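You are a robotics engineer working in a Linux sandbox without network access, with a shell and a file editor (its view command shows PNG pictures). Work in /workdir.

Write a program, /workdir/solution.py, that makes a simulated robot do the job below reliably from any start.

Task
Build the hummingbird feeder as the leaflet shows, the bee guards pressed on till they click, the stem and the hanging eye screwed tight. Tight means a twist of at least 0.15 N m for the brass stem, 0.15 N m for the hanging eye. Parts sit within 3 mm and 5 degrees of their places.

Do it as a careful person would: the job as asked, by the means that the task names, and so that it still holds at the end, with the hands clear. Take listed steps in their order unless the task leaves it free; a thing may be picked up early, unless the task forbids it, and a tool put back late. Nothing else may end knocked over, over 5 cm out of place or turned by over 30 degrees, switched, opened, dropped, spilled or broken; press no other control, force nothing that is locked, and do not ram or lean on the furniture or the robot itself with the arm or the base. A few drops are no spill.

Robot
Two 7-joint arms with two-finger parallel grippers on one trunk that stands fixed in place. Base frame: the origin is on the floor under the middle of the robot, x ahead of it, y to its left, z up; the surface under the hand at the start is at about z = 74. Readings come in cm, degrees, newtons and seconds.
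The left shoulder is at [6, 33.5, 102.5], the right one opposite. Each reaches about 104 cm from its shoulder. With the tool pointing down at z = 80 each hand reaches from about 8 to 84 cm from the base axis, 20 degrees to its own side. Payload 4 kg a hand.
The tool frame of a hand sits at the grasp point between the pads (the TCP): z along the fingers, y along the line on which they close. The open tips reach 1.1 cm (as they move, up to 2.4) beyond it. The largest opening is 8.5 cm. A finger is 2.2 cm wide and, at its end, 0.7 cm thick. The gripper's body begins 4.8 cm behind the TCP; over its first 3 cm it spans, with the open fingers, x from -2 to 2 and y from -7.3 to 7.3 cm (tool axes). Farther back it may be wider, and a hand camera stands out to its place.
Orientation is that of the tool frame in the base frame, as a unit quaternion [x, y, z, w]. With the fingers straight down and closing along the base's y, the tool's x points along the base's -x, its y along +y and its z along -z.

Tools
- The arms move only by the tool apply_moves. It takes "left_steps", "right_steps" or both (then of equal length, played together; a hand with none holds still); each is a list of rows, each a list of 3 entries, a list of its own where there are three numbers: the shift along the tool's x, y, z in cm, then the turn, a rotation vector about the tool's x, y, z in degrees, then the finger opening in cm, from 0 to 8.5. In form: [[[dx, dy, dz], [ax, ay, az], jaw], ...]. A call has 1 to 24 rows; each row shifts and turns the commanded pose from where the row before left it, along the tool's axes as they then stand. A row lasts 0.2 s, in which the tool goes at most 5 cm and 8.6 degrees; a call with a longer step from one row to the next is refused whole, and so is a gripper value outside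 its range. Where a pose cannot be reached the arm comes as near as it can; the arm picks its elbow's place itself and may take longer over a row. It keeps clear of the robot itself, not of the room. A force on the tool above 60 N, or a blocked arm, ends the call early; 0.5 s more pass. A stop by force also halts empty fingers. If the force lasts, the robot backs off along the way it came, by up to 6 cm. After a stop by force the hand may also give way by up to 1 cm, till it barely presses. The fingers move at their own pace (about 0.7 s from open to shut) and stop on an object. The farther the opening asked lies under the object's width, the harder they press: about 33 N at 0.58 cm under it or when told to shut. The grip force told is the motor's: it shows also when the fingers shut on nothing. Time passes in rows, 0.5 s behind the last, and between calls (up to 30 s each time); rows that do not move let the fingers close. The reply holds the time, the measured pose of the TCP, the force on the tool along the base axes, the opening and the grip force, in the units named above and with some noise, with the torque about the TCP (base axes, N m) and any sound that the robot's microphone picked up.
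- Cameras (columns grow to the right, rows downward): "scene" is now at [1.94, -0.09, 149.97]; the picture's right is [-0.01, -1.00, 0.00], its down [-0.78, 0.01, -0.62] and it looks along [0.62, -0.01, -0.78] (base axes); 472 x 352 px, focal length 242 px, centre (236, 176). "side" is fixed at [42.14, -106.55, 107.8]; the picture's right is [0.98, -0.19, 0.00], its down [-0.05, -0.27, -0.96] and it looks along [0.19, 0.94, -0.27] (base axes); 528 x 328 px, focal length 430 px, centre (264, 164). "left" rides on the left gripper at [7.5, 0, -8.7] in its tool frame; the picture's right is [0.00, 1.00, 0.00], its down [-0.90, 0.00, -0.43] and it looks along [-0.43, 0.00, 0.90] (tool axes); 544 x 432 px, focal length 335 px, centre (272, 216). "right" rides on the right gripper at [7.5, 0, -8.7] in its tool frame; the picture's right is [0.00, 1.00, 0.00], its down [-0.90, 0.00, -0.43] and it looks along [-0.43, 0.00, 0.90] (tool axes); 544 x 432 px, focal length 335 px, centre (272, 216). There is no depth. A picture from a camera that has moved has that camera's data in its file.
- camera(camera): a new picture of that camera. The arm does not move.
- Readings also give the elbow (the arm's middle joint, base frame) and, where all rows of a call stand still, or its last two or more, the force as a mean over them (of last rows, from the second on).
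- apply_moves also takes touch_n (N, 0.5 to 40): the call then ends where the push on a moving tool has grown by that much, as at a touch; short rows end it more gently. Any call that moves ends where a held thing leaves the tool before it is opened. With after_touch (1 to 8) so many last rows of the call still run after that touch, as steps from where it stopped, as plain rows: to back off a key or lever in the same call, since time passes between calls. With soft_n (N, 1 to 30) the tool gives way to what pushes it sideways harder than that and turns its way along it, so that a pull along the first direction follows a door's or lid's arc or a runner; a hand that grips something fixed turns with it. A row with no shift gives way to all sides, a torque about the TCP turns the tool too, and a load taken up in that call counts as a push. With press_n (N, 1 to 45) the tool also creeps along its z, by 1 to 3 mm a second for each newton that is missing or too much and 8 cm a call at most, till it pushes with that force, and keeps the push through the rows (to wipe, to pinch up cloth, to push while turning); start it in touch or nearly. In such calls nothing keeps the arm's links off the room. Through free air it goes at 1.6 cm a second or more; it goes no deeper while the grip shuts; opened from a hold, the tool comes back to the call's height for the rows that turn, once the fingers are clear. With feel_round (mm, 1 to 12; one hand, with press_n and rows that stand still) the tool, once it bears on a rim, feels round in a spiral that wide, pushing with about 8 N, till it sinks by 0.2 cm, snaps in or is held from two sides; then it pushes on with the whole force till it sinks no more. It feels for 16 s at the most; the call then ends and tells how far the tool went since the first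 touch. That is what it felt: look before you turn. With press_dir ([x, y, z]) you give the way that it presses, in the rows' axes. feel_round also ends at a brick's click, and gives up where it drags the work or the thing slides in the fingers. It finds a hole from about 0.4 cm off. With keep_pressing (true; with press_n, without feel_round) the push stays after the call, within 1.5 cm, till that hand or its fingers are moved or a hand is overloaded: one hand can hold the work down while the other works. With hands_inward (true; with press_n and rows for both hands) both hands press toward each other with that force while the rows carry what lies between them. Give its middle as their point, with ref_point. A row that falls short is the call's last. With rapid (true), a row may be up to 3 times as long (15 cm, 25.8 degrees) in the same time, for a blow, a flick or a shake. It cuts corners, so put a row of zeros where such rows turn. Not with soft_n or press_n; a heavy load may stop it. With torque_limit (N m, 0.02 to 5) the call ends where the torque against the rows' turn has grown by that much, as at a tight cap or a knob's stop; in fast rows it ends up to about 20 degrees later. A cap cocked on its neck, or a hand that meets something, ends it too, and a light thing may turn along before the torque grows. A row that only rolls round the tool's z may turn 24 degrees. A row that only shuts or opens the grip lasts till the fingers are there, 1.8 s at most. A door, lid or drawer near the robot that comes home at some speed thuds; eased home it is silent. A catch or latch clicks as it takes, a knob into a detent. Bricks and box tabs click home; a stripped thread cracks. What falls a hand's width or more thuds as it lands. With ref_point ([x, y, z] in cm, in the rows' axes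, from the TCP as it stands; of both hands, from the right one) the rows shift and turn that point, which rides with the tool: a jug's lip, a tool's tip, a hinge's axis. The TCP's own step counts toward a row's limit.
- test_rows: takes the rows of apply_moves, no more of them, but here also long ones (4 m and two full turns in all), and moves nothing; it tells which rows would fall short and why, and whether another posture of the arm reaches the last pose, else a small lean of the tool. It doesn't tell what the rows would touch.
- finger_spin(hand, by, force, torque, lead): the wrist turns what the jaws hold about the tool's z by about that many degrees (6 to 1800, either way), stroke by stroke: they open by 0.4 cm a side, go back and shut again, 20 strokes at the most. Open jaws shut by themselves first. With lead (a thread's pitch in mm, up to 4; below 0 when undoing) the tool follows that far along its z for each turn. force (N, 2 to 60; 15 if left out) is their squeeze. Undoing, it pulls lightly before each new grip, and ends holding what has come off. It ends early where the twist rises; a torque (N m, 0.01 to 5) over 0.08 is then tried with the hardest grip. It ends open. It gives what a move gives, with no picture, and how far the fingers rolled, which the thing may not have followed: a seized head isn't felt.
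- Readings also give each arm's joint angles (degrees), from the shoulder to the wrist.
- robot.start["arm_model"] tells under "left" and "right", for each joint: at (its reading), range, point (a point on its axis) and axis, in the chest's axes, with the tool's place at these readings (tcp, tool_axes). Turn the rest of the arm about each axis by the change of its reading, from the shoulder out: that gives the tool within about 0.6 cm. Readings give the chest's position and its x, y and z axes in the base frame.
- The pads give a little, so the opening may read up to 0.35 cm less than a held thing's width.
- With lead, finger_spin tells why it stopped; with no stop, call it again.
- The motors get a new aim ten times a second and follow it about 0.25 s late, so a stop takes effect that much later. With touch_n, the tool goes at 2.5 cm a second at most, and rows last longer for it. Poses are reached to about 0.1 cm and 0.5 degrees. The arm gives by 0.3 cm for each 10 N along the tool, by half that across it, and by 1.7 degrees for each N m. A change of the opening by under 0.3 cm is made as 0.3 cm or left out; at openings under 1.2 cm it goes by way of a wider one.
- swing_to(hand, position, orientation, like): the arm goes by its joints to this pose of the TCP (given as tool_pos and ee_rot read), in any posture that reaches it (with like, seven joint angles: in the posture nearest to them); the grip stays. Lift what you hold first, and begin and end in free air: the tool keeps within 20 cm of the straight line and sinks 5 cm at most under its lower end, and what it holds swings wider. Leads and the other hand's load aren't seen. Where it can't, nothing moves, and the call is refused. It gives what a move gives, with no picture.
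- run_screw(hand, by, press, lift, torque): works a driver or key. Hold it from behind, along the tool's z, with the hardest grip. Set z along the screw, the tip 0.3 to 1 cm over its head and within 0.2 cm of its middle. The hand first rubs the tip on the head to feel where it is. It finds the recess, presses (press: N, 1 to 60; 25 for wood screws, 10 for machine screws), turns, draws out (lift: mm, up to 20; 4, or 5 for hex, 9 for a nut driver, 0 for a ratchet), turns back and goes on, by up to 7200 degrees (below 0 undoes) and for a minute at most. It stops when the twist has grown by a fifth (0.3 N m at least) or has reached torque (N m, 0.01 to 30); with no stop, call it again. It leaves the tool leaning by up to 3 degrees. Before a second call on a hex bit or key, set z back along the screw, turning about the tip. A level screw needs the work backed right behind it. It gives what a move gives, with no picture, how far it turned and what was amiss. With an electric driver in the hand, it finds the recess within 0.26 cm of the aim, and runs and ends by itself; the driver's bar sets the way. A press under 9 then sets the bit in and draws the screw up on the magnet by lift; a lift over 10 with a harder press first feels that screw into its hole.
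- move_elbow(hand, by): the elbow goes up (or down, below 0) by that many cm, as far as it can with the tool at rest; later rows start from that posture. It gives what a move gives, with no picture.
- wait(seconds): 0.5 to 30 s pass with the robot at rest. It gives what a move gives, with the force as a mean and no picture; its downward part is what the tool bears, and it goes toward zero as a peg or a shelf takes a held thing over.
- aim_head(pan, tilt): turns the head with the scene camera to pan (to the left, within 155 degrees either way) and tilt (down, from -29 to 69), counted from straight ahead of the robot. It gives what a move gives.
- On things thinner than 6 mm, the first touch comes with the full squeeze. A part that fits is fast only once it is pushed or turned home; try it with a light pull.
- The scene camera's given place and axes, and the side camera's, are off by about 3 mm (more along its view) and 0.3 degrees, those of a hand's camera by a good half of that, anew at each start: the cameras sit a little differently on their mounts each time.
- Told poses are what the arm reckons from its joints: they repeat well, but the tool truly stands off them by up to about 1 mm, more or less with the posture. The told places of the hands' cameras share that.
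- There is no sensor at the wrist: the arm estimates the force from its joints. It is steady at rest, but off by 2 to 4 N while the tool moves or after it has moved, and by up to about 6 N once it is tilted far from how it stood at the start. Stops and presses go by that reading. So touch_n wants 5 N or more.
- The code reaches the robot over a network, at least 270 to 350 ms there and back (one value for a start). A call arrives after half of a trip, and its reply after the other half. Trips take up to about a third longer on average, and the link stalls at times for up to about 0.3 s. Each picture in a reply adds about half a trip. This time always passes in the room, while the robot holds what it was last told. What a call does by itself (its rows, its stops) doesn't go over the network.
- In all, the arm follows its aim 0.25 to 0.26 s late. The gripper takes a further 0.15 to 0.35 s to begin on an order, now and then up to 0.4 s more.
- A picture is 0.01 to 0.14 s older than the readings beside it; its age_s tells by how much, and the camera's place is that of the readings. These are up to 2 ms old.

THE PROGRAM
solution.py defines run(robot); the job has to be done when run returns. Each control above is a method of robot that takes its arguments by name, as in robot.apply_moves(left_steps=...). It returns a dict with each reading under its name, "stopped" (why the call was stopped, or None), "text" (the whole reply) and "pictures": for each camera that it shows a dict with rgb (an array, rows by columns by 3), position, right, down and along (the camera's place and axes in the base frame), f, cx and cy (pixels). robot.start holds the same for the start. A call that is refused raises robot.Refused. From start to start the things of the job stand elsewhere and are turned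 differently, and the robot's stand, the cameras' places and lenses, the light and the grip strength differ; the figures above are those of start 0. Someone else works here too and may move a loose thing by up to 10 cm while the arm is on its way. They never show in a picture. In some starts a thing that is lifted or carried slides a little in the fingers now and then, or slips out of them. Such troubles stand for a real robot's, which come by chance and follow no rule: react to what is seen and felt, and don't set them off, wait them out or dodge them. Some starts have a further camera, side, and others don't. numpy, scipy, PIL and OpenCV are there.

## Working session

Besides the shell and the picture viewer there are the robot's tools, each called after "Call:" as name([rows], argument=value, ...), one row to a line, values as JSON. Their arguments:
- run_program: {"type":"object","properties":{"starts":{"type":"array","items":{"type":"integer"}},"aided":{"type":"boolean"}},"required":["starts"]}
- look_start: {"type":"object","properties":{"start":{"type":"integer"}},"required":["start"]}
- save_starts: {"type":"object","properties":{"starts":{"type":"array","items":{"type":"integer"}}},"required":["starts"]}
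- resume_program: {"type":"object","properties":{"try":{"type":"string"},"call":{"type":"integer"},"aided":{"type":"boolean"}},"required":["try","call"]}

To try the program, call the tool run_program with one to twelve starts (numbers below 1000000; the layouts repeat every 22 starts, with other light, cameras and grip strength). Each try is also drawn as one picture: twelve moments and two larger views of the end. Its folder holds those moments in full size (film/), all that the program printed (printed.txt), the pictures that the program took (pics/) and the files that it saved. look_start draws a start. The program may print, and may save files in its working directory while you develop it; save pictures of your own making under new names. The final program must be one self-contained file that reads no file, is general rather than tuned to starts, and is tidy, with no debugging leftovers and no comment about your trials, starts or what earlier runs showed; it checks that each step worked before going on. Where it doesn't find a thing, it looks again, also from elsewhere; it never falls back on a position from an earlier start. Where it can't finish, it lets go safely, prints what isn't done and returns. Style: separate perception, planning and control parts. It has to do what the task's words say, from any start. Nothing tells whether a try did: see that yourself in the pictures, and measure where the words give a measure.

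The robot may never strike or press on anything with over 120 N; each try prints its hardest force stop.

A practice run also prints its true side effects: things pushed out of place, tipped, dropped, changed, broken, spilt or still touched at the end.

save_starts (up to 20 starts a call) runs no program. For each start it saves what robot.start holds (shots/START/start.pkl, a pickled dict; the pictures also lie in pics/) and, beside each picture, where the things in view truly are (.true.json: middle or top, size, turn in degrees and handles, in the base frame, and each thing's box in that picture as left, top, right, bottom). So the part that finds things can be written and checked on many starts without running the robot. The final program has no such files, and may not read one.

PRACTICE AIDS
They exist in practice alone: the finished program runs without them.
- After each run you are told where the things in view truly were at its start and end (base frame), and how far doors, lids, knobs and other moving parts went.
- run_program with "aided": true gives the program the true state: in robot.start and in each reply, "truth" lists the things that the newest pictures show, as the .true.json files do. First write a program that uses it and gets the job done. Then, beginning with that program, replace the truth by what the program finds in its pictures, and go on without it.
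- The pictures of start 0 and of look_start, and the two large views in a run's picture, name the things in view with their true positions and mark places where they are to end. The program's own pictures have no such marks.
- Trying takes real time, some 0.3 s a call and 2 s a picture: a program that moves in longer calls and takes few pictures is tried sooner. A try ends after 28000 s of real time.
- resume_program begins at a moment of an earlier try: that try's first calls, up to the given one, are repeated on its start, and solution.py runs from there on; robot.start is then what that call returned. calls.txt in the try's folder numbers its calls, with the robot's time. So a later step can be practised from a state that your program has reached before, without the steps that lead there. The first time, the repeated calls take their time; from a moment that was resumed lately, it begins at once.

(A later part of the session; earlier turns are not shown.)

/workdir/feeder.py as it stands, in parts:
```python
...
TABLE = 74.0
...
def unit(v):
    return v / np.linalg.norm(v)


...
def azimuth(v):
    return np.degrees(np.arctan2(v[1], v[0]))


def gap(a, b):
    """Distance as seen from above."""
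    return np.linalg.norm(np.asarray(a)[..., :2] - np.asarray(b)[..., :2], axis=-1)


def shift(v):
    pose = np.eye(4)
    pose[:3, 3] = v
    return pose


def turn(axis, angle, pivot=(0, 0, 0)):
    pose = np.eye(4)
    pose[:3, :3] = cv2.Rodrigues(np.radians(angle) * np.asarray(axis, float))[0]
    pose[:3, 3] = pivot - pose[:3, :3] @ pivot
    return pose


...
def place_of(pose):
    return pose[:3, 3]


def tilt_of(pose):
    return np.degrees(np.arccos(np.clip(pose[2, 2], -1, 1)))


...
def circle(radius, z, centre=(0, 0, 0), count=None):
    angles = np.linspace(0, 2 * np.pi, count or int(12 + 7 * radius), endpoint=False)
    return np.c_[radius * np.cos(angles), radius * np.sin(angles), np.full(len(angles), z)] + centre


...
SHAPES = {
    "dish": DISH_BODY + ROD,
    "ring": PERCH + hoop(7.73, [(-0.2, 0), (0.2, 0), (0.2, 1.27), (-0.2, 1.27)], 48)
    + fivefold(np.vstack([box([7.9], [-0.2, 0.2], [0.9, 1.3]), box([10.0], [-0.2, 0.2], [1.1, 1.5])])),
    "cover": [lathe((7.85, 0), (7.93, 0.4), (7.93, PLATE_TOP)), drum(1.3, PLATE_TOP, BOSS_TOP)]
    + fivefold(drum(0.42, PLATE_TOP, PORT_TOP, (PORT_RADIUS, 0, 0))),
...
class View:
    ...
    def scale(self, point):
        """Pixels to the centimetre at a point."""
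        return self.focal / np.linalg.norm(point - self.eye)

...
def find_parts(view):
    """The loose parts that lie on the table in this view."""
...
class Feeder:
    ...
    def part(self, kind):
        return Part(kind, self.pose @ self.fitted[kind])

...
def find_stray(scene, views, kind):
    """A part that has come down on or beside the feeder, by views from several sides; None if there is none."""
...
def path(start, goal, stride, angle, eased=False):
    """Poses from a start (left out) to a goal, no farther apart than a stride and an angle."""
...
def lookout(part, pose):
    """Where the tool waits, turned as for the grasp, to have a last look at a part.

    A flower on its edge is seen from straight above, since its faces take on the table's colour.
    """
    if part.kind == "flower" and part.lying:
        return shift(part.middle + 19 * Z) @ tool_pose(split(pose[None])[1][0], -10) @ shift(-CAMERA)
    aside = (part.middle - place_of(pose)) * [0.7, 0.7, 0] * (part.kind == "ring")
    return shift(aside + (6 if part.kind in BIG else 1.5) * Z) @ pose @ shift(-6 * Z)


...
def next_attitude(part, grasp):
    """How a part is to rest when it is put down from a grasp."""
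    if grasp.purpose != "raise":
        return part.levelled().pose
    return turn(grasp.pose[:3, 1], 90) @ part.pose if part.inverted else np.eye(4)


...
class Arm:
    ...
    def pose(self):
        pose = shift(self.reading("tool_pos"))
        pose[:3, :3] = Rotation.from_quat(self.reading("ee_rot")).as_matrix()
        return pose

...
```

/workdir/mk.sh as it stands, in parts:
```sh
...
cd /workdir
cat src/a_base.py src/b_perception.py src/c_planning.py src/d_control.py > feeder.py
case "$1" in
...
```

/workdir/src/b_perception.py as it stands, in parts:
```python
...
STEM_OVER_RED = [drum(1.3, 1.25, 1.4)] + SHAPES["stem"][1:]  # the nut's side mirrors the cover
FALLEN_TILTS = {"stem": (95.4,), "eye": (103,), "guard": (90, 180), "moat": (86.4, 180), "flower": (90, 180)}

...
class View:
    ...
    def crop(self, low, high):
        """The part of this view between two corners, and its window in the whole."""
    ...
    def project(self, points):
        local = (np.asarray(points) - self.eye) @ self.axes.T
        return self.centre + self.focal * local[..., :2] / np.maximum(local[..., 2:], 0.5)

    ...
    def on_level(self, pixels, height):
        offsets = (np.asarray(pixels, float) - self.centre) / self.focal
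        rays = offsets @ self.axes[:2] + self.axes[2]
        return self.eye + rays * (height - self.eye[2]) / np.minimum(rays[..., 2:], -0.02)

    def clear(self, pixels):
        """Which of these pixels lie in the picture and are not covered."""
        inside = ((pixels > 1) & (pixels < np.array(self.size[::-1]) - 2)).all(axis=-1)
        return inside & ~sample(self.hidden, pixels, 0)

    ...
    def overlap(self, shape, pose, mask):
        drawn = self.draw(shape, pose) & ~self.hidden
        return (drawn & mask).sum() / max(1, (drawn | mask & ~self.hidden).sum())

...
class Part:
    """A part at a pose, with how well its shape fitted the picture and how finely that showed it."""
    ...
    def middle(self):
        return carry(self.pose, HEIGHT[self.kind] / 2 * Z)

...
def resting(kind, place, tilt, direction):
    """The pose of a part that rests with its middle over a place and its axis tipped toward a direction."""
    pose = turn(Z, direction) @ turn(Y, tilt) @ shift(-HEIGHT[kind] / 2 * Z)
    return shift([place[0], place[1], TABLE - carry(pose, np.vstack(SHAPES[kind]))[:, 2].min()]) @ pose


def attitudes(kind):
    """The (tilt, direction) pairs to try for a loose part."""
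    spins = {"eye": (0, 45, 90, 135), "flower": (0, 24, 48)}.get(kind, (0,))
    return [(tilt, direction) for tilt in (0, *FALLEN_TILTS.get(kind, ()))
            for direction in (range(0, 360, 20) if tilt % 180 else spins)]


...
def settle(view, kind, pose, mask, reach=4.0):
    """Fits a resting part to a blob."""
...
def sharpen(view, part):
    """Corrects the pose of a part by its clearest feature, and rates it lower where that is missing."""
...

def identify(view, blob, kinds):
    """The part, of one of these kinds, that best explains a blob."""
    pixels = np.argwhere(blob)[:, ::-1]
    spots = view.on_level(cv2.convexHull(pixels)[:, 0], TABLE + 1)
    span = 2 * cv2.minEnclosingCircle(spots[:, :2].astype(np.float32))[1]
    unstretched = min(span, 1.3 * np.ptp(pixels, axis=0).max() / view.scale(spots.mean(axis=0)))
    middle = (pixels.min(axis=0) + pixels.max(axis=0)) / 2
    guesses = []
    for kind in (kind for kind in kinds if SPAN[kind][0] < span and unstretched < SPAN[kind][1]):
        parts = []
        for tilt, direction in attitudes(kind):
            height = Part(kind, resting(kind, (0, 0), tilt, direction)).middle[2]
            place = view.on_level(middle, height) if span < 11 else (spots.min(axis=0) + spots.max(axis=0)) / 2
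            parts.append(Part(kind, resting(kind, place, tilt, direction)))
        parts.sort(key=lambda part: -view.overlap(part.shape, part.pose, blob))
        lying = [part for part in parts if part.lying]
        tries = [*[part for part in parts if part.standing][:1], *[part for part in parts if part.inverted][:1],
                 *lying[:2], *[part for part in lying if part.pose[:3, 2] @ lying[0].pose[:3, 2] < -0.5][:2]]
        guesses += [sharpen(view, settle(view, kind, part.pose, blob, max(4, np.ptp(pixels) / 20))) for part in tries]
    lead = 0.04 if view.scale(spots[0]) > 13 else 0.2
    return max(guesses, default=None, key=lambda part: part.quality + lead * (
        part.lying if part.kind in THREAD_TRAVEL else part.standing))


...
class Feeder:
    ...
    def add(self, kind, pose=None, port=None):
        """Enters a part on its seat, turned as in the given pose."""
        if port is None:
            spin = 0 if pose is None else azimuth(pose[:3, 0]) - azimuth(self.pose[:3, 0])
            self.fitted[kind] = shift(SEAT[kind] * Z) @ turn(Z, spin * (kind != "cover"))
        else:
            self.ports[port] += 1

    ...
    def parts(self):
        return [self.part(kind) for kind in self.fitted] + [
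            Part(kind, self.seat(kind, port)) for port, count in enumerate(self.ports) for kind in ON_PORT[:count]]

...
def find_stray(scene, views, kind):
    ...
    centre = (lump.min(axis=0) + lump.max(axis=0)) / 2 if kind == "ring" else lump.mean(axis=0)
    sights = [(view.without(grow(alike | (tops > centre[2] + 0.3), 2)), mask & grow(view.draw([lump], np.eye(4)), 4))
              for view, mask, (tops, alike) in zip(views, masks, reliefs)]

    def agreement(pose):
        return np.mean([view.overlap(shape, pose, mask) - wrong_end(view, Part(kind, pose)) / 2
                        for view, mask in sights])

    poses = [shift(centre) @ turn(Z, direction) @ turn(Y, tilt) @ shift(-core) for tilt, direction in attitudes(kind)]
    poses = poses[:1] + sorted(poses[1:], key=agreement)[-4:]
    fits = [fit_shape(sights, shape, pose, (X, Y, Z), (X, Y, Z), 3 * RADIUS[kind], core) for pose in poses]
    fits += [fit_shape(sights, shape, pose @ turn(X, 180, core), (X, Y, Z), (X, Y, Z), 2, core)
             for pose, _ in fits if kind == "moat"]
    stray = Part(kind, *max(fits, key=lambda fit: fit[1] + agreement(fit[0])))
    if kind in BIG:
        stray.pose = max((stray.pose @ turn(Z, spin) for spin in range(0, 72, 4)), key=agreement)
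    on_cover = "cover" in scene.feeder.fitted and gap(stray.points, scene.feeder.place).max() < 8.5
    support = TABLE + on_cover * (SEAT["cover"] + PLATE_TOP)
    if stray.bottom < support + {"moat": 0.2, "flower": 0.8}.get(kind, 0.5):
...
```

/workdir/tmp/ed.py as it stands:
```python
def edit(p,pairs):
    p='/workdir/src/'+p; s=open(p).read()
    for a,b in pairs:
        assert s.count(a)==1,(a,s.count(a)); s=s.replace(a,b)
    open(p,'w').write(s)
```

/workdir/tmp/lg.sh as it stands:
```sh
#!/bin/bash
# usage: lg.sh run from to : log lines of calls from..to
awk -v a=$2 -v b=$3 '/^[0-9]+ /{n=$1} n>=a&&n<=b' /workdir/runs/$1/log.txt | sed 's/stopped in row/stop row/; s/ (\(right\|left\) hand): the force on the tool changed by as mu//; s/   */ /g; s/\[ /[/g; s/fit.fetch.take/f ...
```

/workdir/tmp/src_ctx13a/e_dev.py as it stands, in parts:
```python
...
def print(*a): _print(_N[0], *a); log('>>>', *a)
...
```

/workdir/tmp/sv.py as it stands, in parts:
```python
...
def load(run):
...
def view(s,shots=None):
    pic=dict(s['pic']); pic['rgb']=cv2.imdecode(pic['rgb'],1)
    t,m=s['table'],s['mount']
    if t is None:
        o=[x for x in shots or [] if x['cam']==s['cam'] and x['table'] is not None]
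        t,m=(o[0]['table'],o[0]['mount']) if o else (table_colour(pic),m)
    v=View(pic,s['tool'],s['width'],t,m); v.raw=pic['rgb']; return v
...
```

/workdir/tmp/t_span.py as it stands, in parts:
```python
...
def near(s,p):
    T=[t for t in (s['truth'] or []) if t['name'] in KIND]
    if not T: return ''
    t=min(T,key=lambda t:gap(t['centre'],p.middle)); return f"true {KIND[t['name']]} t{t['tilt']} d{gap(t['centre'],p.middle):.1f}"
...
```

View /workdir/tmp/m.png

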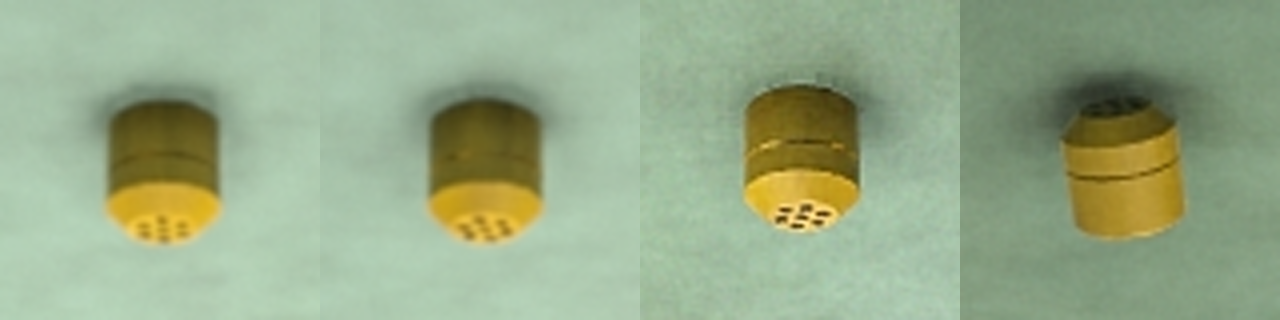

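```bash
cd /workdir/tmp; cat > e9.py <<'EOF'
from ed import edit
edit('c_planning.py',[
('''    A flower on its edge is seen from straight above, since its faces take on the table's colour.
    """
    if part.kind == "flower" and part.lying:
''','''    A flower on its edge and a guard that has toppled onto the table mislead from the side, and are seen from above.
    """
    if part.kind == "flower" and part.lying or part.kind == "guard" and not part.standing and part.bottom < TABLE + 1:
'''),
])
EOF
python3 e9.py; cd ..; ./mk.sh; awk 'length>120' feeder.py; cat src/g_tumble.py src/f_drop.py tmp/mkresume.py; python3 tmp/mkresume.py 046_start148 330; tail -30 solution.py | cut -c1-200
```

```text
# practice only: tumble parts on the bare table and stand them up again
def _build(self):
    self.first_look(); rng = np.random.RandomState(int(self.link.robot.start['pictures']['left']['rgb'].sum()) % 2**31)
    for kind in _TUMBLE:
        log('=====', kind)
        try:
            self.search(kind)
            arm = self.fetch_loose(kind)
            pose = plan_put_down(arm, self.scene, self.site); place = place_of(pose @ arm.load.pose)
            yaw = split(pose[None])[1][0]; lean = rng.choice([-1, 1]) * rng.uniform(25, 48); roll = rng.uniform(-20, 20)
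            top = upright(place, TABLE + rng.uniform(6, 12)) @ tool_pose(yaw, lean, roll)
            self.travel(arm, top); arm.let_go(); self.link.call('wait', seconds=2); arm.rise(4)
            self.scene.note(self.look_over(place)); self.scene.note(self.look_over(place, 26, 90))
        except Trouble as t: print('SETUP', t); self.withdraw(); continue
        odd = [t for t in self.link.readings.get('truth') or [] if _KIND.get(t['name']) == kind and gap(t['centre'], place) < 12]
        print('tumbled', kind, [(t['centre'], t['tilt']) for t in odd])
        def again():
            self.search(kind)
            parts = sorted(self.scene.likeliest(kind), key=lambda p: gap(p.middle, place) + 20 * p.standing)[:1]
            if not parts: raise Trouble('none seen')
            arm = self.fetch_loose(kind, parts); part = self.put_down(arm); self.look_over(part.middle)
            print('   stood', kind, _truth(kind, part.middle))
        try: self.attempt(again)
        except Trouble: print('FAILED', kind)
    self.withdraw()
def _fetch_loose(self, kind, parts=None):
    parts = parts or self.scene.likeliest(kind)
    for _ in range(6):
        arm, purpose = self.take(parts)
        if purpose == 'fit': return arm
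        print('   ', purpose, _truth(kind, arm.held.middle)[:60]); parts = [self.put_down(arm)]
    raise Trouble('no fit grip')
_TUMBLE = ['flower', 'moat', 'flower', 'flower', 'moat', 'flower', 'moat', 'flower']
Job.build, Job.fetch_loose = _build, _fetch_loose
# practice only: let go of parts on purpose, or aim beside the seat, to exercise the recoveries
_DROP, _AIM_OFF = 0.25, 0.2
_RNG = []; _ARMED = []; _DONE = {}
def _rng():
    if not _RNG: _RNG.append(np.random.RandomState(int(abs(_JOB[0].link.robot.start['left_tool_pos'][0] * 1000 + _JOB[0].link.robot.start['pictures']['left']['rgb'].sum())) % 2**31))
    return _RNG[0]
_line_up0, _play0 = Job.line_up, Arm.play
def _line_up(self, arm):
    key = (arm.load.kind, self.feeder.count(arm.load.kind))
    if key not in _DONE and _rng().rand() < _DROP: _ARMED.append(1)
    _DONE[key] = 1
    try: seated, port = _line_up0(self, arm)
    finally: _ARMED.clear()
    if arm.load.kind in ON_PORT and _rng().rand() < 0.4: seated = shift(_AIM_OFF * heading(_rng().rand() * 360)) @ seated; log('      aim off')
    return seated, port
def _play(self, poses, jaws=None, **options):
    if _ARMED and self.load and not options:
        near = [i for i, p in enumerate(poses) if gap(place_of(p @ self.load.pose), _JOB[0].feeder.place) < 11 + RADIUS[self.load.kind]]
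        if near:
            i = _rng().choice(near); _ARMED.clear(); load, self.load = self.load, None
            poses = list(poses[:i + 1]) + [poses[i]] * 2; j = max(0, i - 2)
            _play0(self, poses, [SHUT] * j + [load.release + 1] * (len(poses) - j)); self.grip(SHUT)
            log('      DROPPED', load.kind, 'from', place_of(poses[i] @ load.pose), 'feeder', _JOB[0].feeder.place)
            raise Trouble(f'TEST drop of the {load.kind}')
    return _play0(self, poses, jaws, **options)
Job.line_up, Arm.play = _line_up, _play
"""mkresume.py RUN CALL [RUN CALL ...]: dev solution.py that goes on from these moments"""
import sys,base64,zlib,subprocess; sys.path[:0]=['/workdir/tmp']
from rp import *
import feeder as F
subprocess.run(['/workdir/mk.sh']); states=[]
st=pickle.load(open('/workdir/shots/0/start.pkl','rb'))
for run,n in zip(sys.argv[1::2],map(int,sys.argv[2::2])):
    S=load(run); job=job_at(run,n,S); sc=job.scene; f=sc.feeder; sc.loose=[p for p in sc.loose if p.kind not in f.fitted]
    own={h:[s for s in S if s['cam']==h and s['table'] is not None][0] for h in SIDE}
    states.append(dict(at=[place_of(a.pose) for a in job.arms.values()],loose=[(p.kind,p.pose,p.quality) for p in sc.loose],room=sc.room.astype(np.float16),foreign=sc.foreign.astype(np.float16),feeder=(f.pose,f.fitted,f.ports),
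        arms={h:(own[h]['table'],own[h]['mount'],job.arms[h].mount) for h in SIDE},model=st['arm_model']))
    print(run,n,[(p.kind,p.middle) for p in sc.loose],list(f.fitted),f.ports)
blob=base64.b64encode(zlib.compress(pickle.dumps(states))).decode()
open('/workdir/solution.py','a').write(f'''
import base64,zlib
_STATES=pickle.loads(zlib.decompress(base64.b64decode("{blob}")))
_init0=Link.__init__
def _init(self,robot):
    _init0(self,robot); R=self.readings
    self.state=min(_STATES,key=lambda s:sum(np.linalg.norm(p-R[h+"_tool_pos"]) for p,h in zip(s["at"],SIDE)))
    R.setdefault("arm_model",self.state["model"]); R["pictures"]={{h:dict(position=[0,0,0],right=X,down=Y,along=Z) for h in SIDE}}
Link.__init__=_init
def _build(self):
    s=self.link.state; sc=self.scene
    sc.loose=[Part(*p) for p in s["loose"]]; sc.room=s["room"].astype(float); sc.foreign=s["foreign"].astype(float)
    sc.feeder=Feeder((0,0)); sc.feeder.pose,sc.feeder.fitted,sc.feeder.ports=s["feeder"]
    for h,a in self.arms.items(): a.table,a.mount_error,a.mount=s["arms"][h]; a.jaw=min(8.5,max(0,a.width))
    self.arm=min(self.arms.values(),key=lambda a:gap(place_of(a.pose),sc.feeder.place))
    left=list(self.steps())[len(sc.feeder.parts()):]
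    try:
        self.recover(Trouble())
        while left: self.attempt(left[0][1],*left[0][2]); left.pop(0)
        print("built")
    except Trouble: print("not done")
    self.withdraw()
Job.build=_build
''')
046_start148 330 [('moat', array([36.52, 49.32, 75.4 ])), ('eye', array([48.76, 38.87, 74.78])), ('guard', array([ 49.23, -24.86,  74.78]))] ['dish', 'ring', 'cover', 'stem'] [2, 2, 2, 1, 2]
    try: job.build()
    except Exception: log(traceback.format_exc()); _print(traceback.format_exc()[-700:])
    finally:
        pickle.dump(_SHOTS, open('shots.pkl', 'wb')); _print(f"{_N[0]} calls, {job.link.readings['time']:.0f} s robot, {time.time() - t:.0f} s real")
_trace(None, 'find_stray', lambda r, *a: 'None' if r is None else _p(r) + f' bottom {r.bottom:.2f}')
_trace(None, 'plan_push', lambda r, *a: 'None' if r is None else f'{r[0]} {_t(r[1])} {r[2]}')
_trace(None, 'plan_drag', lambda r, *a: 'None' if r is None else f'{r[0]} ' + ' '.join(_t(p) for p in r[1]))

import base64,zlib
_STATES=pickle.loads(zlib.decompress(base64.b64decode("eJztnQ+UJFV9qC/L7rouqHNW18iqsXgaYHlRCzUbYgam6J2Z7um/NTthlqOCDcvAbh6wlWXxZY16CsIuAkssXiYhErKnoz4eiTxPKYFHdI5zGWd22z+EUkETiNqap6L8sYSjPDWevPv7qnunu
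_init0=Link.__init__
def _init(self,robot):
    _init0(self,robot); R=self.readings
    self.state=min(_STATES,key=lambda s:sum(np.linalg.norm(p-R[h+"_tool_pos"]) for p,h in zip(s["at"],SIDE)))
    R.setdefault("arm_model",self.state["model"]); R["pictures"]={h:dict(position=[0,0,0],right=X,down=Y,along=Z) for h in SIDE}
Link.__init__=_init
def _build(self):
    s=self.link.state; sc=self.scene
    sc.loose=[Part(*p) for p in s["loose"]]; sc.room=s["room"].astype(float); sc.foreign=s["foreign"].astype(float)
    sc.feeder=Feeder((0,0)); sc.feeder.pose,sc.feeder.fitted,sc.feeder.ports=s["feeder"]
    for h,a in self.arms.items(): a.table,a.mount_error,a.mount=s["arms"][h]; a.jaw=min(8.5,max(0,a.width))
    self.arm=min(self.arms.values(),key=lambda a:gap(place_of(a.pose),sc.feeder.place))
    left=list(self.steps())[len(sc.feeder.parts()):]
    try:
        self.recover(Trouble())
        while left: self.attempt(left[0][1],*left[0][2]); left.pop(0)
        print("built")
    except Trouble: print("not done")
    self.withdraw()
Job.build=_build
```

Call:
resume_program(try="046_start148", call=330, aided=true)

```text
start 148: the program ran to its end; ended at 1271 s after 178 calls; force stops 0; side effects: none; picture: runs/047_start148/film.png
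truly, at the start (base frame, cm): nectar dish middle [62.9, 11.0, 77.2], turned 177.0 degrees; perch ring middle [66.8, 50.9, 74.8], turned 9.0 degrees; feeder cover middle [68.6, -8.6, 75.4], turned -101.0 degrees; flower middle [46.7, 13.5, 74.6], turned -78.0 degrees; flower middle [42.6, -10.0, 74.6], turned 116.0 degrees; flower middle [59.1, -32.3, 74.6], turned -73.0 degrees; flower middle [66.0, -30.8, 74.6], turned 110.0 degrees; flower middle [75.6, -27.0, 74.6], turned 0.0 degrees; ant moat middle [36.7, 49.2, 75.4], turned 166.0 degrees; bee guard middle [75.3, -36.9, 74.8], turned 131.0 degrees; bee guard middle [64.8, -35.4, 74.8], turned 131.0 degrees; bee guard middle [67.6, -20.5, 74.8], turned -72.0 degrees; bee guard middle [88.4, -17.6, 74.8], turned 60.0 degrees; bee guard middle [54.5, -32.1, 74.8], turned -53.0 degrees; brass stem middle [47.2, 27.1, 75.0], turned -101.0 degrees; hanging eye middle [48.9, 38.7, 74.8], turned 25.0 degrees
truly, at the end (base frame, cm): nectar dish middle [48.4, -3.4, 77.2], turned 63.0 degrees; perch ring middle [48.3, -3.4, 76.3], turned -172.0 degrees; feeder cover middle [48.3, -3.4, 78.3], turned -164.0 degrees; flower middle [46.9, 1.5, 78.4], turned -51.0 degrees; flower middle [52.3, -6.4, 78.4], turned 109.0 degrees; flower middle [46.6, -8.1, 78.4], turned 13.0 degrees; flower middle [52.5, -0.5, 78.4], turned -162.0 degrees; flower middle [43.2, -3.2, 78.4], turned 84.0 degrees; ant moat middle [48.4, -3.4, 86.4], turned 121.0 degrees; bee guard middle [43.2, -3.2, 79.8], turned -80.0 degrees; bee guard middle [52.5, -0.5, 79.8], turned -170.0 degrees; bee guard middle [52.4, -6.5, 79.8], turned -44.0 degrees; bee guard middle [46.9, 1.5, 79.8], turned 50.0 degrees; bee guard middle [46.6, -8.2, 79.8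], turned 37.0 degrees; brass stem middle [48.4, -3.4, 84.1], turned 99.0 degrees; hanging eye middle [48.4, -3.4, 90.4], turned -49.0 degrees
111 Trouble: the hanging eye slipped out of the fingers.
170 The hanging eye took a twist of 0.37 N m.
173 built
178 calls, 1271 s robot, 659 s real
```

```bash
cd /workdir; bash tmp/lg.sh 047_start148 0 60 160 | grep -v -E 'follow|find_ports|centre_on|travel.move'
```

```text
2 _build.recover.look_over.look shot 0
4 _build.recover.find_feeder.look_over.look shot 1
 plan_grasp (0.1) guard right bring 15.0 [49.51 -25.19 76.59] y-139 l0
6 _build.install.put_on.fetch.take.sight.look shot 2
 sight (0.1) guard [49.27 -24.65 74.81] t90 q0.63 true [49.7, -24.7, 74.9] yaw 30.0 tilt 134 err [-0.43 0.05]
 plan_grasp (0.1) guard right bring 14.9 [49.25 -24.65 76.59] y151 l0
8 _build.install.put_on.fetch.take.pinch.feel 826s r 5 [49.35 -24.73 76.57] y152 l0.2 w 2.99 F [-2 0 3] M -0.01 q [12 41 1 107 -1 32 -38] 
9 _build.install.put_on.fetch.take.pinch.grip 828s r 2 [49.37 -24.73 76.6 ] y152 l0.2 w 1.55 F [-2 0 3] M 0.0 q [12 41 1 108 -1 32 -38] 
10 _build.install.put_on.fetch.take.pinch.look shot 3
 measure_held (0.0) shift [-0.08 -0.03 0. ] guard [49.18 -24.7 74.81] t90 q1.00 true [49.7, -24.9, 75.1] yaw 29.0 tilt 135 err [-0.52 0.2 ]
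 plan_put_down (0.2) [49.17 -25.1 76.56] y132 l0
12 _build.install.put_on.fetch.put_down.feel 835s r 12 [49.19 -25.13 76.45] y132 l0.1 w 1.55 F [-1 -1 6] M -0.04 q [14 41 6 108 -8 31 -51] 
13 _build.install.put_on.fetch.put_down.let_go.grip 836s r 2 [49.19 -25.14 76.36] y132 l0.1 w 2.95 F [-1 0 4] M 0.04 q [14 41 6 108 -8 31 -51] 
14 _build.install.put_on.fetch.put_down.rise.move 837s r 1 [49.18 -25.15 79.28] y132 l0.1 w 2.95 F [-1 -2 0] M 0.02 q [15 38 7 107 -7 36 -52] 
 plan_grasp (0.1) guard right raise 6.6 [48.28 -24.19 76.66] y-48 l45
17 _build.install.put_on.fetch.take.sight.look shot 4
 sight (0.1) guard [49.15 -25.22 74.81] t90 q0.62 true [49.4, -25.4, 74.9] yaw 9.0 tilt 134 err [-0.25 0.18]
 plan_grasp (0.1) guard right raise 3.1 [48.49 -24.46 76.66] y-49 l45
19 _build.install.put_on.fetch.take.pinch.feel 851s r 5 [48.63 -24.46 76.66] y-50 l44.9 w 2.95 F [4 0 5] M -0.3 q [46 50 6 120 77 42 16] 
20 _build.install.put_on.fetch.take.pinch.grip 853s r 2 [48.61 -24.49 76.66] y-50 l44.9 w 1.58 F [3 0 4] M -0.28 q [46 50 6 120 77 42 16] 
21 _build.install.put_on.fetch.take.pinch.look shot 5
 measure_held (0.0) shift [0.58 -0.84 0. ] guard [49.79 -26.03 74.81] t90 q1.00 true [49.3, -25.3, 75.0] yaw 7.0 tilt 134 err [0.49 -0.73]
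 plan_put_down (0.1) [48.14 -23.47 76.79] y120 l45
24 _build.install.put_on.fetch.put_down.feel 865s r 12 [48.25 -23.47 76.66] y120 l45.0 w 1.58 F [1 0 3] M -0.18 q [65 56 34 112 33 31 -132] 
25 _build.install.put_on.fetch.put_down.let_go.grip 867s r 2 [48.26 -23.43 76.67] y120 l44.9 w 2.99 F [3 -1 3] M -0.13 q [65 56 34 112 32 32 -132] 
26 _build.install.put_on.fetch.put_down.rise.move 868s r 1 [48.16 -23.47 79.58] y120 l44.8 w 2.99 F [5 -2 1] M -0.17 q [65 52 34 112 33 35 -130] 
 plan_grasp (0.1) guard right fit 1.8 [49.12 -25. 76.84] y45 l0
28 _build.install.put_on.fetch.take.sight.look shot 6
 sight (0.1) guard [48.9 -24.76 74.81] t90 q0.71 true [49.0, -24.8, 74.9] yaw 179.0 tilt 134 err [-0.1 0.04]
 plan_grasp (0.1) guard right raise 2.9 [49.05 -25.76 76.66] y99 l45
30 _build.install.put_on.fetch.take.pinch.settle.move 877s r 1 [49. -25.76 79.12] y99 l45.0 w 2.99 F [-2 0 0] M -0.17 q [-31 55 -22 98 -29 53 -44] 
31 _build.install.put_on.fetch.take.pinch.feel 879s r 5 [49.05 -25.74 76.68] y99 l45.0 w 2.99 F [-1 -1 4] M -0.15 q [-31 58 -22 98 -28 51 -43] 
32 _build.install.put_on.fetch.take.pinch.grip 881s r 2 [49.04 -25.74 76.7 ] y99 l45.0 w 1.55 F [-1 -1 4] M -0.17 q [-31 58 -22 98 -28 51 -43] 
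33 _build.install.put_on.fetch.take.pinch.look shot 7
 measure_held (0.0) shift [-0.16 0.39 0. ] guard [48.73 -24.37 74.81] t90 q1.00 true [49.0, -25.0, 74.9] yaw 172.0 tilt 138 err [-0.27 0.63]
 plan_put_down (0.1) [49.25 -26.78 76.61] y-80 l45
36 _build.install.put_on.fetch.put_down.feel 893s r 12 [49.29 -26.66 76.52] y-80 l45.1 w 1.55 F [-1 -2 2] M -0.14 q [-52 79 -66 95 29 53 89] 
37 _build.install.put_on.fetch.put_down.let_go.grip 895s r 2 [49.28 -26.65 76.52] y-80 l45.1 w 3.02 F [-1 -2 2] M -0.14 q [-52 79 -66 95 29 53 89] 
38 _build.install.put_on.fetch.put_down.rise.move 896s r 1 [49.27 -26.82 79.72] y-80 l44.8 w 3.02 F [-1 -2 -1] M -0.31 q [-53 77 -69 95 28 56 88] 
 plan_grasp (0.1) guard right fit 1.4 [49.04 -24.87 76.84] y-30 l0
40 _build.install.put_on.fetch.take.sight.look shot 8
 sight (0.1) guard [48.64 -24.32 74.81] t90 q0.84 true [48.7, -24.2, 74.8] yaw 2.0 tilt 90 err [-0.06 -0.12]
 plan_grasp (0.1) guard right bring 13.6 [48.64 -24.31 76.59] y-86 l0
42 _build.install.put_on.fetch.take.pinch.feel 906s r 5 [48.73 -24.27 76.66] y-86 l0.4 w 3.02 F [-2 -2 2] M -0.03 q [-18 51 -46 107 51 45 38] 
43 _build.install.put_on.fetch.take.pinch.grip 908s r 2 [48.75 -24.29 76.65] y-86 l0.4 w 1.55 F [-2 -2 2] M -0.03 q [-18 51 -46 107 51 45 38] 
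44 _build.install.put_on.fetch.take.pinch.look shot 9
 measure_held (0.0) shift [-0.11 0.02 0. ] guard [48.64 -24.29 74.81] t90 q1.00 true [48.7, -24.2, 74.8] yaw 4.0 tilt 90 err [-0.06 -0.09]
 plan_put_down (0.2) [48.93 -24.98 76.6 ] y-46 l0
46 _build.install.put_on.fetch.put_down.feel 915s r 12 [48.99 -25.03 76.63] y-46 l0.2 w 1.55 F [1 0 5] M 0.01 q [-23 55 -54 107 59 52 72] stop row 12
47 _build.install.put_on.fetch.put_down.let_go.grip 916s r 2 [48.99 -25.03 76.63] y-46 l0.2 w 3.02 F [1 0 5] M 0.0 q [-23 55 -54 107 59 52 72] 
48 _build.install.put_on.fetch.put_down.rise.move 918s r 1 [49.02 -25.02 79.64] y-46 l0.1 w 3.02 F [1 -1 2] M -0.04 q [-24 52 -57 106 55 54 75] 
 plan_grasp (0.1) guard right raise 3.8 [48.38 -24.34 76.66] y-46 l45
50 _build.install.put_on.fetch.take.sight.look shot 10
 sight (0.1) guard [48.89 -25. 74.81] t90 q0.82 true [49.0, -24.9, 74.8] yaw 44.0 tilt 90 err [-0.11 -0.1 ]
 plan_grasp (0.1) guard right raise 3.0 [48.19 -24.27 76.66] y-46 l45
52 _build.install.put_on.fetch.take.pinch.settle.move 925s r 1 [48.24 -24.27 79.17] y-46 l44.9 w 3.02 F [3 0 2] M -0.13 q [28 48 -20 122 86 60 14] 
53 _build.install.put_on.fetch.take.pinch.feel 927s r 5 [48.23 -24.23 76.65] y-46 l44.9 w 3.02 F [2 -2 5] M -0.17 q [28 52 -19 122 88 59 10] 
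54 _build.install.put_on.fetch.take.pinch.grip 928s r 2 [48.24 -24.28 76.65] y-46 l44.9 w 1.55 F [3 -1 4] M -0.29 q [28 52 -19 122 88 59 10] 
55 _build.install.put_on.fetch.take.pinch.look shot 11
 measure_held (0.0) shift [0.22 -0.27 0. ] guard [49.13 -25.26 74.81] t90 q1.00 true [48.9, -25.0, 74.8] yaw 43.0 tilt 90 err [0.23 -0.26]
 plan_put_down (0.2) [52.75 -27.28 76.61] y100 l45
58 _build.install.put_on.fetch.put_down.feel 942s r 12 [52.89 -27.24 76.51] y100 l44.7 w 1.55 F [2 0 6] M -0.16 q [38 57 9 93 41 57 -143] 
59 _build.install.put_on.fetch.put_down.let_go.grip 944s r 2 [52.91 -27.24 76.47] y100 l44.9 w 2.92 F [3 -1 7] M -0.11 q [38 57 9 93 41 57 -143] 
60 _build.install.put_on.fetch.put_down.rise.move 945s r 1 [52.7 -27.3 79.82] y100 l44.8 w 2.95 F [0 -3 2] M 0.05 q [37 53 8 94 41 60 -141] 
 plan_grasp (0.1) guard right fit 1.4 [53.14 -28.95 76.84] y45 l0
```

```bash
cd /workdir/tmp; cat mk_fall.py t_fall.py; ls -la fall.pkl
```

```text
"""dataset: shots that show a flower or a moat on the table, with the truth (also carried over from neighbouring shots)"""
import sys; sys.path[:0]=['/workdir/tmp']
from sv import *
import os
NAME={'flower':'flower','ant moat':'moat'}
D=[]; rng=np.random.RandomState(0)
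for d in sorted(glob.glob('/workdir/runs/02[3-9]_*')+glob.glob('/workdir/runs/03[0-9]_*')):
    run=os.path.basename(d)
    if not os.path.exists(d+'/shots.pkl'): continue
    S=load(run)
    for i,s in enumerate(S):
        if s['load'] or 'pinch' in s['tag'] or s['truth'] is None: continue
        T=[t for t in s['truth'] if t['name'] in NAME]
        if s['tag'].endswith('sight.look') and i+1<len(S) and 'pinch' in S[i+1]['tag']:
            T+=[t for t in S[i+1]['truth'] if t['name'] in NAME and all(gap(t['centre'],u['centre'])>1 for u in T)]
        v=None; items=[]
        for t in T:
            if not 73<t['centre'][2]<77: continue
            fallen=t['tilt']>20
            if not fallen and rng.rand()>(0.2 if s['tag'].endswith('sight.look') else 0.03): continue
            v=v or view(s,S); c=np.array(t['centre'])
            if not v.clear(v.project(c+circle(1.5,0))).all(): continue
            if s['feeder'] and gap(c,place_of(s['feeder'][0]))<12: continue
            items.append((NAME[t['name']],t))
        if items:
            o=[x for x in S if x['cam']==s['cam'] and x['table'] is not None][0]
            s=dict(s,table=o['table'],mount=o['mount']); D.append((run,i,s,items))
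pickle.dump(D,open('/workdir/tmp/fall.pkl','wb'))
from collections import Counter
print(len(D),Counter((k,round(t['tilt']/45)*45,'sight' in s['tag']) for _,_,s,it in D for k,t in it))
print(Counter((r,k,round(t['tilt']/45)*45) for r,_,s,it in D for k,t in it if t['tilt']>20))
import sys; sys.path[:0]=['/workdir/tmp']
from sv import *
from collections import Counter
D=pickle.load(open('/workdir/tmp/fall.pkl','rb')); C=Counter(); seen=set()
only=sys.argv[1:] 
for run,i,s,items in D:
    items=[(k,t) for k,t in items if not only or k in only]
    key=(run,tuple(np.round(place_of(s['tool'])/1.5)),round(azimuth(s['tool'][:3,0])/20))
    if not items or key in seen: continue
    seen.add(key)
    v=view(s)
    if s['feeder']: v=v.without(feeder_of(s).silhouette(v))
    P=find_parts(v)
    for k,t in items:
        c=np.array(t['centre']); cls=round(t['tilt']/90)*90
        near=[p for p in P if gap(p.middle,c)<1.5]
        steep=gap(c,v.eye)<1.7*(v.eye[2]-TABLE)
        if not steep: continue
        got='none' if not near else (round(tilt_of(near[0].pose)/90)*90 if near[0].kind==k else near[0].kind)
        C[k,cls,got]+=1
        if got!=cls or cls==90:
            p=near[0] if near else None
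            ang=np.degrees(np.arctan2(gap(c,v.eye),v.eye[2]-c[2]))
            print(run,i,s['tag'][-22:],k,t['tilt'],'yaw',t['yaw'],'->',got,p and f"q{p.quality:.2f} dir {azimuth(p.pose[:3,2]):.0f} err {gap(p.middle,c):.2f}",f'scale {v.scale(c):.0f} slant {ang:.0f} from {azimuth(v.eye-c):.0f}')
print(sorted(C.items(),key=str))
-rw-r--r-- 1 agent agent 171452128 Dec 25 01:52 fall.pkl
```

```bash
cd /workdir/tmp; cat > mk_gfall.py <<'EOF'
"""dataset: shots that show a guard on the table"""
import sys; sys.path[:0]=['/workdir/tmp']
from sv import *
import os
D=[]; rng=np.random.RandomState(0)
for d in sorted(glob.glob('/workdir/runs/02[3-9]_*')+glob.glob('/workdir/runs/03[0-9]_*')+glob.glob('/workdir/runs/04[1267]_*')):
    run=os.path.basename(d)
    if not os.path.exists(d+'/shots.pkl'): continue
    S=load(run); seen=set()
    for i,s in enumerate(S):
        if s['load'] or 'pinch' in s['tag'] or s['truth'] is None: continue
        v=None; items=[]
        for t in s['truth']:
            if t['name']!='bee guard' or not 73<t['centre'][2]<76: continue
            fallen=t['tilt']>20
            if not fallen and rng.rand()>(0.1 if s['tag'].endswith('sight.look') else 0.015): continue
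            v=v or view(s,S); c=np.array(t['centre'])
            if not v.clear(v.project(c+circle(1.5,0))).all(): continue
            if s['feeder'] and gap(c,place_of(s['feeder'][0]))<12: continue
            key=(tuple(np.round(place_of(s['tool'])/1.5)),round(azimuth(s['tool'][:3,0])/20),t['tilt'])
            if key in seen: continue
            seen.add(key)
            px=v.project(c); near,_=v.crop(px-70,px+70); near.raw=None
            near.rgb=near.rgb.copy(); near.hidden=near.hidden.copy(); near.masks={k:m.copy() for k,m in near.masks.items()}
            D.append((run,s['n'],s['tag'],near,t))
pickle.dump(D,open('/workdir/tmp/gfall.pkl','wb'))
from collections import Counter
print(len(D),Counter((round(t['tilt']/45)*45,'sight' in tag) for _,_,tag,_,t in D))
EOF
timeout 570 python3 mk_gfall.py
```

```text
337 Counter({(0, True): 99, (90, True): 71, (90, False): 68, (0, False): 68, (135, True): 12, (135, False): 9, (180, True): 6, (180, False): 4})
```

```bash
cd /workdir/tmp; cat > t_gfall.py <<'EOF'
import sys; sys.path[:0]=['/workdir/tmp']
from sv import *
import feeder as F
from collections import Counter
D=pickle.load(open('/workdir/tmp/gfall.pkl','rb')); C=Counter()
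for run,n,tag,v,t in D:
    c=np.array(t['centre']); cls=round(t['tilt']/45)*45
    ang=np.degrees(np.arctan2(gap(c,v.eye),v.eye[2]-c[2]))
    if ang>50: continue
    near=[p for p in find_parts(v) if gap(p.middle,c)<1.5]
    got='none' if not near else (round(tilt_of(near[0].pose)/45)*45 if near[0].kind=='guard' else near[0].kind)
    close=v.scale(c)>13
    C['close' if close else 'far',cls,got]+=1
    if close and (got!=cls or cls==135 or len(sys.argv)>1):
        p=near[0] if near else None
        print(run,n,tag[-22:],t['tilt'],'yaw',t['yaw'],'->',got,p and f"q{p.quality:.2f} dir {azimuth(p.pose[:3,2]):.0f} err {gap(p.middle,c):.2f}",f'scale {v.scale(c):.0f} slant {ang:.0f} from {azimuth(v.eye-c):.0f}')
for k,n in sorted(C.items(),key=str): print(k,n,end='; ')
EOF
python3 t_gfall.py
```

```text
027_start13 317 .fetch.take.sight.look 134 yaw -155.0 -> 90 q0.77 dir 40 err 0.35 scale 15 slant 46 from -44
027_start17 504 .fetch.take.sight.look 171 yaw 105.0 -> none None scale 16 slant 26 from 16
029_start43 586 .fetch.take.sight.look 134 yaw -86.0 -> 90 q0.82 dir 152 err 0.23 scale 17 slant 22 from 153
034_start63 395 .fetch.take.sight.look 134 yaw 51.0 -> 90 q0.79 dir 165 err 0.09 scale 17 slant 22 from 134
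034_start63 408 e.sight.look_over.look 134 yaw 71.0 -> 90 q0.69 dir -145 err 0.07 scale 15 slant 15 from -90
046_start148 332 .fetch.take.sight.look 134 yaw 30.0 -> 90 q0.63 dir -178 err 0.48 scale 17 slant 22 from 79
046_start148 346 e.sight.look_over.look 134 yaw 100.0 -> 180 q0.70 dir 0 err 0.42 scale 15 slant 15 from -33
047_start148 6 .fetch.take.sight.look 134 yaw 30.0 -> 90 q0.63 dir 151 err 0.44 scale 18 slant 2 from -110
047_start148 17 .fetch.take.sight.look 134 yaw 9.0 -> 90 q0.62 dir 131 err 0.30 scale 18 slant 2 from 133
047_start148 28 .fetch.take.sight.look 134 yaw 179.0 -> 90 q0.71 dir -81 err 0.11 scale 17 slant 23 from -134
('close', 0, 0) 66; ('close', 135, 180) 1; ('close', 135, 90) 8; ('close', 180, 'none') 1; ('close', 180, 180) 3; ('close', 90, 90) 49; ('far', 0, 'none') 3; ('far', 0, 0) 68; ('far', 135, 0) 8; ('far', 135, 90) 1; ('far', 180, 'none') 4; ('far', 180, 0) 2; ('far', 90, 'none') 3; ('far', 90, 0) 51; ('far', 90, 90) 2; 
```

```bash
cd /workdir; cp -r src tmp/src_ctx13b; cd tmp; cat > e9.py <<'EOF'
from ed import edit
edit('b_perception.py',[
('"guard": (90, 180), "moat"','"guard": (90, 134, 180), "moat"'),
("""        parts = []
        for tilt, direction in attitudes(kind):
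            height = Part(kind, resting(kind, (0, 0), tilt, direction)).middle[2]
            place = view.on_level(middle, height) if span < 11 else (spots.min(axis=0) + spots.max(axis=0)) / 2
            parts.append(Part(kind, resting(kind, place, tilt, direction)))
        parts.sort(key=lambda part: -view.overlap(part.shape, part.pose, blob))
        lying = [part for part in parts if part.lying]
        tries = [*[part for part in parts if part.standing][:1], *[part for part in parts if part.inverted][:1],
                 *lying[:2], *[part for part in lying if part.pose[:3, 2] @ lying[0].pose[:3, 2] < -0.5][:2]]
        guesses += [sharpen(view, settle(view, kind, part.pose, blob, max(4, np.ptp(pixels) / 20))) for part in tries]
""","""        for tilt, pairs in itertools.groupby(attitudes(kind), key=lambda pair: pair[0]):
            height = Part(kind, resting(kind, (0, 0), tilt, 0)).middle[2]
            place = view.on_level(middle, height) if span < 11 else (spots.min(axis=0) + spots.max(axis=0)) / 2
            poses = sorted((resting(kind, place, *pair) for pair in pairs),
                           key=lambda pose: -view.overlap(SHAPES[kind], pose, blob))
            reversed_ones = [pose for pose in poses if unit(pose[:2, 2]) @ unit(poses[0][:2, 2]) < -0.5] if tilt % 180 else []
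            tries = poses[:2] + reversed_ones[:2] if tilt % 180 else poses[:1]
            guesses += [sharpen(view, settle(view, kind, pose, blob, max(4, np.ptp(pixels) / 20))) for pose in tries]
"""),
])
EOF
python3 e9.py; cd ..; ./mk.sh; cd tmp; python3 t_gfall.py
```

```text
027_start13 317 .fetch.take.sight.look 134 yaw -155.0 -> 135 q0.85 dir -57 err 0.17 scale 15 slant 46 from -44
027_start17 504 .fetch.take.sight.look 171 yaw 105.0 -> none None scale 16 slant 26 from 16
029_start43 586 .fetch.take.sight.look 134 yaw -86.0 -> 135 q0.83 dir 148 err 0.25 scale 17 slant 22 from 153
034_start63 395 .fetch.take.sight.look 134 yaw 51.0 -> 135 q0.84 dir 175 err 0.09 scale 17 slant 22 from 134
034_start63 408 e.sight.look_over.look 134 yaw 71.0 -> 135 q0.95 dir -166 err 0.05 scale 15 slant 15 from -90
046_start148 332 .fetch.take.sight.look 134 yaw 30.0 -> 135 q0.97 dir -25 err 0.20 scale 17 slant 22 from 79
046_start148 346 e.sight.look_over.look 134 yaw 100.0 -> 135 q0.95 dir 82 err 0.23 scale 15 slant 15 from -33
046_start148 359 e.sight.look_over.look 90 yaw -162.0 -> 135 q0.89 dir -80 err 0.15 scale 15 slant 18 from -38
047_start148 6 .fetch.take.sight.look 134 yaw 30.0 -> 135 q0.99 dir -26 err 0.18 scale 18 slant 2 from -110
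047_start148 17 .fetch.take.sight.look 134 yaw 9.0 -> 135 q0.98 dir -48 err 0.09 scale 18 slant 2 from 133
047_start148 28 .fetch.take.sight.look 134 yaw 179.0 -> 135 q0.93 dir -52 err 0.14 scale 17 slant 23 from -134
('close', 0, 0) 66; ('close', 135, 135) 9; ('close', 180, 'none') 1; ('close', 180, 180) 3; ('close', 90, 135) 1; ('close', 90, 90) 48; ('far', 0, 'none') 3; ('far', 0, 0) 68; ('far', 135, 0) 5; ('far', 135, 135) 4; ('far', 180, 'none') 4; ('far', 180, 0) 2; ('far', 90, 'none') 3; ('far', 90, 0) 46; ('far', 90, 135) 6; ('far', 90, 90) 1; 
```

```bash
cd /workdir; cp tmp/src_ctx13b/b_perception.py src/; cd tmp; cat > e9.py <<'EOF'
from ed import edit
edit('b_perception.py',[
('"guard": (90, 180), "moat"','"guard": (90, 134, 180), "moat"'),
('''    """The (tilt, direction) pairs to try for a loose part."""
    spins = {"eye": (0, 45, 90, 135), "flower": (0, 24, 48)}.get(kind, (0,))
    return [(tilt, direction) for tilt in (0, *FALLEN_TILTS.get(kind, ()))
            for direction in (range(0, 360, 20) if tilt % 180 else spins)]
''','''    """Each tilt at which a loose part may rest, with the directions to try for it."""
    spins = {"eye": (0, 45, 90, 135), "flower": (0, 24, 48)}.get(kind, (0,))
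    return [(tilt, range(0, 360, 20) if tilt % 180 else spins) for tilt in (0, *FALLEN_TILTS.get(kind, ()))]
'''),
('''def identify(view, blob, kinds):
''','''def best_covering(view, blob, kind, poses):
    """Of poses with one tilt, those that cover a blob best; for a toppled part, also the best the other way round."""
    poses = sorted(poses, key=lambda pose: -view.overlap(SHAPES[kind], pose, blob))
    if not Part(kind, poses[0]).lying:
        return poses[:1]
    return poses[:2] + [pose for pose in poses if unit(pose[:2, 2]) @ unit(poses[0][:2, 2]) < -0.6][:2]


def identify(view, blob, kinds):
'''),
("""        parts = []
        for tilt, direction in attitudes(kind):
            height = Part(kind, resting(kind, (0, 0), tilt, direction)).middle[2]
            place = view.on_level(middle, height) if span < 11 else (spots.min(axis=0) + spots.max(axis=0)) / 2
            parts.append(Part(kind, resting(kind, place, tilt, direction)))
        parts.sort(key=lambda part: -view.overlap(part.shape, part.pose, blob))
        lying = [part for part in parts if part.lying]
        tries = [*[part for part in parts if part.standing][:1], *[part for part in parts if part.inverted][:1],
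                 *lying[:2], *[part for part in lying if part.pose[:3, 2] @ lying[0].pose[:3, 2] < -0.5][:2]]
        guesses += [sharpen(view, settle(view, kind, part.pose, blob, max(4, np.ptp(pixels) / 20))) for part in tries]
""","""        for tilt, directions in attitudes(kind):
            height = Part(kind, resting(kind, (0, 0), tilt, 0)).middle[2]
            place = view.on_level(middle, height) if span < 11 else (spots.min(axis=0) + spots.max(axis=0)) / 2
            poses = best_covering(view, blob, kind, [resting(kind, place, tilt, angle) for angle in directions])
            guesses += [sharpen(view, settle(view, kind, pose, blob, max(4, np.ptp(pixels) / 20))) for pose in poses]
"""),
("""    poses = [shift(centre) @ turn(Z, direction) @ turn(Y, tilt) @ shift(-core) for tilt, direction in attitudes(kind)]
""","""    poses = [shift(centre) @ turn(Z, direction) @ turn(Y, tilt) @ shift(-core)
             for tilt, directions in attitudes(kind) for direction in directions]
"""),
])
edit('c_planning.py',[
('''    return turn(grasp.pose[:3, 1], 90) @ part.pose if part.inverted else np.eye(4)
''','''    beyond_level = tilt_of(part.pose) - 90
    return turn(grasp.pose[:3, 1], beyond_level) @ part.pose if beyond_level > 30 else np.eye(4)
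'''),
])
EOF
python3 e9.py; cd ..; ./mk.sh; awk 'length>120' feeder.py; cd tmp; python3 t_gfall.py | tail -1; echo; cat t_st3.py | head -40; ls stray | head; ls stray | wc -l
```

```text
('close', 0, 0) 66; ('close', 135, 135) 9; ('close', 180, 'none') 1; ('close', 180, 180) 3; ('close', 90, 135) 1; ('close', 90, 90) 48; ('far', 0, 'none') 3; ('far', 0, 0) 68; ('far', 135, 0) 5; ('far', 135, 135) 4; ('far', 180, 'none') 4; ('far', 180, 0) 2; ('far', 90, 'none') 3; ('far', 90, 0) 46; ('far', 90, 135) 6; ('far', 90, 90) 1; 
import sys,time; sys.path[:0]=['/workdir/tmp']
from rp import *
import feeder as F
for fn in sorted(glob.glob('tmp/stray/*.pkl')):
    sc,views,kind,T,_=pickle.load(open(fn,'rb'))
    if hasattr(F,'DEBUG'): F.DEBUG.clear()
    p=find_stray(sc,views,kind)
    if p is None: print(fn[10:-4],None,[(t['centre'],t['tilt']) for t in T]); continue
    t=min(T,key=lambda t:gap(t['centre'],p.middle))
    print(fn[10:-4],'true tilt',t['tilt'],'z',t['centre'][2],'r',round(gap(t['centre'],sc.feeder.place),1),f't{tilt_of(p.pose):.0f}','err',(p.middle-t['centre']).round(1),np.round(getattr(F,'DEBUG',[]),2).tolist(),flush=True)
029_start44_45.pkl
029_start44_59.pkl
029_start44_88.pkl
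029_start46_66.pkl
029_start46_94.pkl
029_start47_102.pkl
029_start47_114.pkl
029_start47_137.pkl
034_start58_107.pkl
034_start58_116.pkl
30
```

```bash
cd /workdir; cat > tmp/t_st4.py <<'EOF'
import sys,time; sys.path[:0]=['/workdir/tmp']
from rp import *
import feeder as F, feeder_old as O
for fn in sorted(glob.glob('tmp/stray/*.pkl')):
    sc,views,kind,T,_=pickle.load(open(fn,'rb'))
    if kind!='guard': continue
    out=[]
    for M in (O,F):
        p=M.find_stray(sc,views,kind)
        if p is None: out.append('None'); continue
        t=min(T,key=lambda t:gap(t['centre'],p.middle))
        out.append(f"true {t['tilt']} t{tilt_of(p.pose):.0f} q{p.quality:.2f} err {(p.middle-t['centre']).round(1)}")
    print(fn[10:-4],' | '.join(out),flush=True)
EOF
python3 tmp/t_st4.py & (cd tmp; timeout 500 python3 t_span.py 046_start144 046_start145 046_start146 046_start149 034_start58 034_start61 034_start66 030_start55 > o1.txt 2>&1); wait; cat tmp/o1.txt
```

```text
046_start144 33 views
046_start145 32 views
046_start146 33 views
046_start149 34 views
034_start58 48 views
034_start61 429 ake.sight.look OLD ('stem', 95) [ 49.1 -24.2  75. ] 0.6 true guard t90 d1.3
034_start61 429 ake.sight.look NEW ('guard', 90) [ 48.9 -23.2  74.8] 1.07 true guard t90 d0.3
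034_start61 38 views
034_start66 88 ake.sight.look NEW ('moat', 0) [34.4 16.3 75.4] 0.91 true moat t0 d0.2
034_start66 41 views
030_start55 73 views
```

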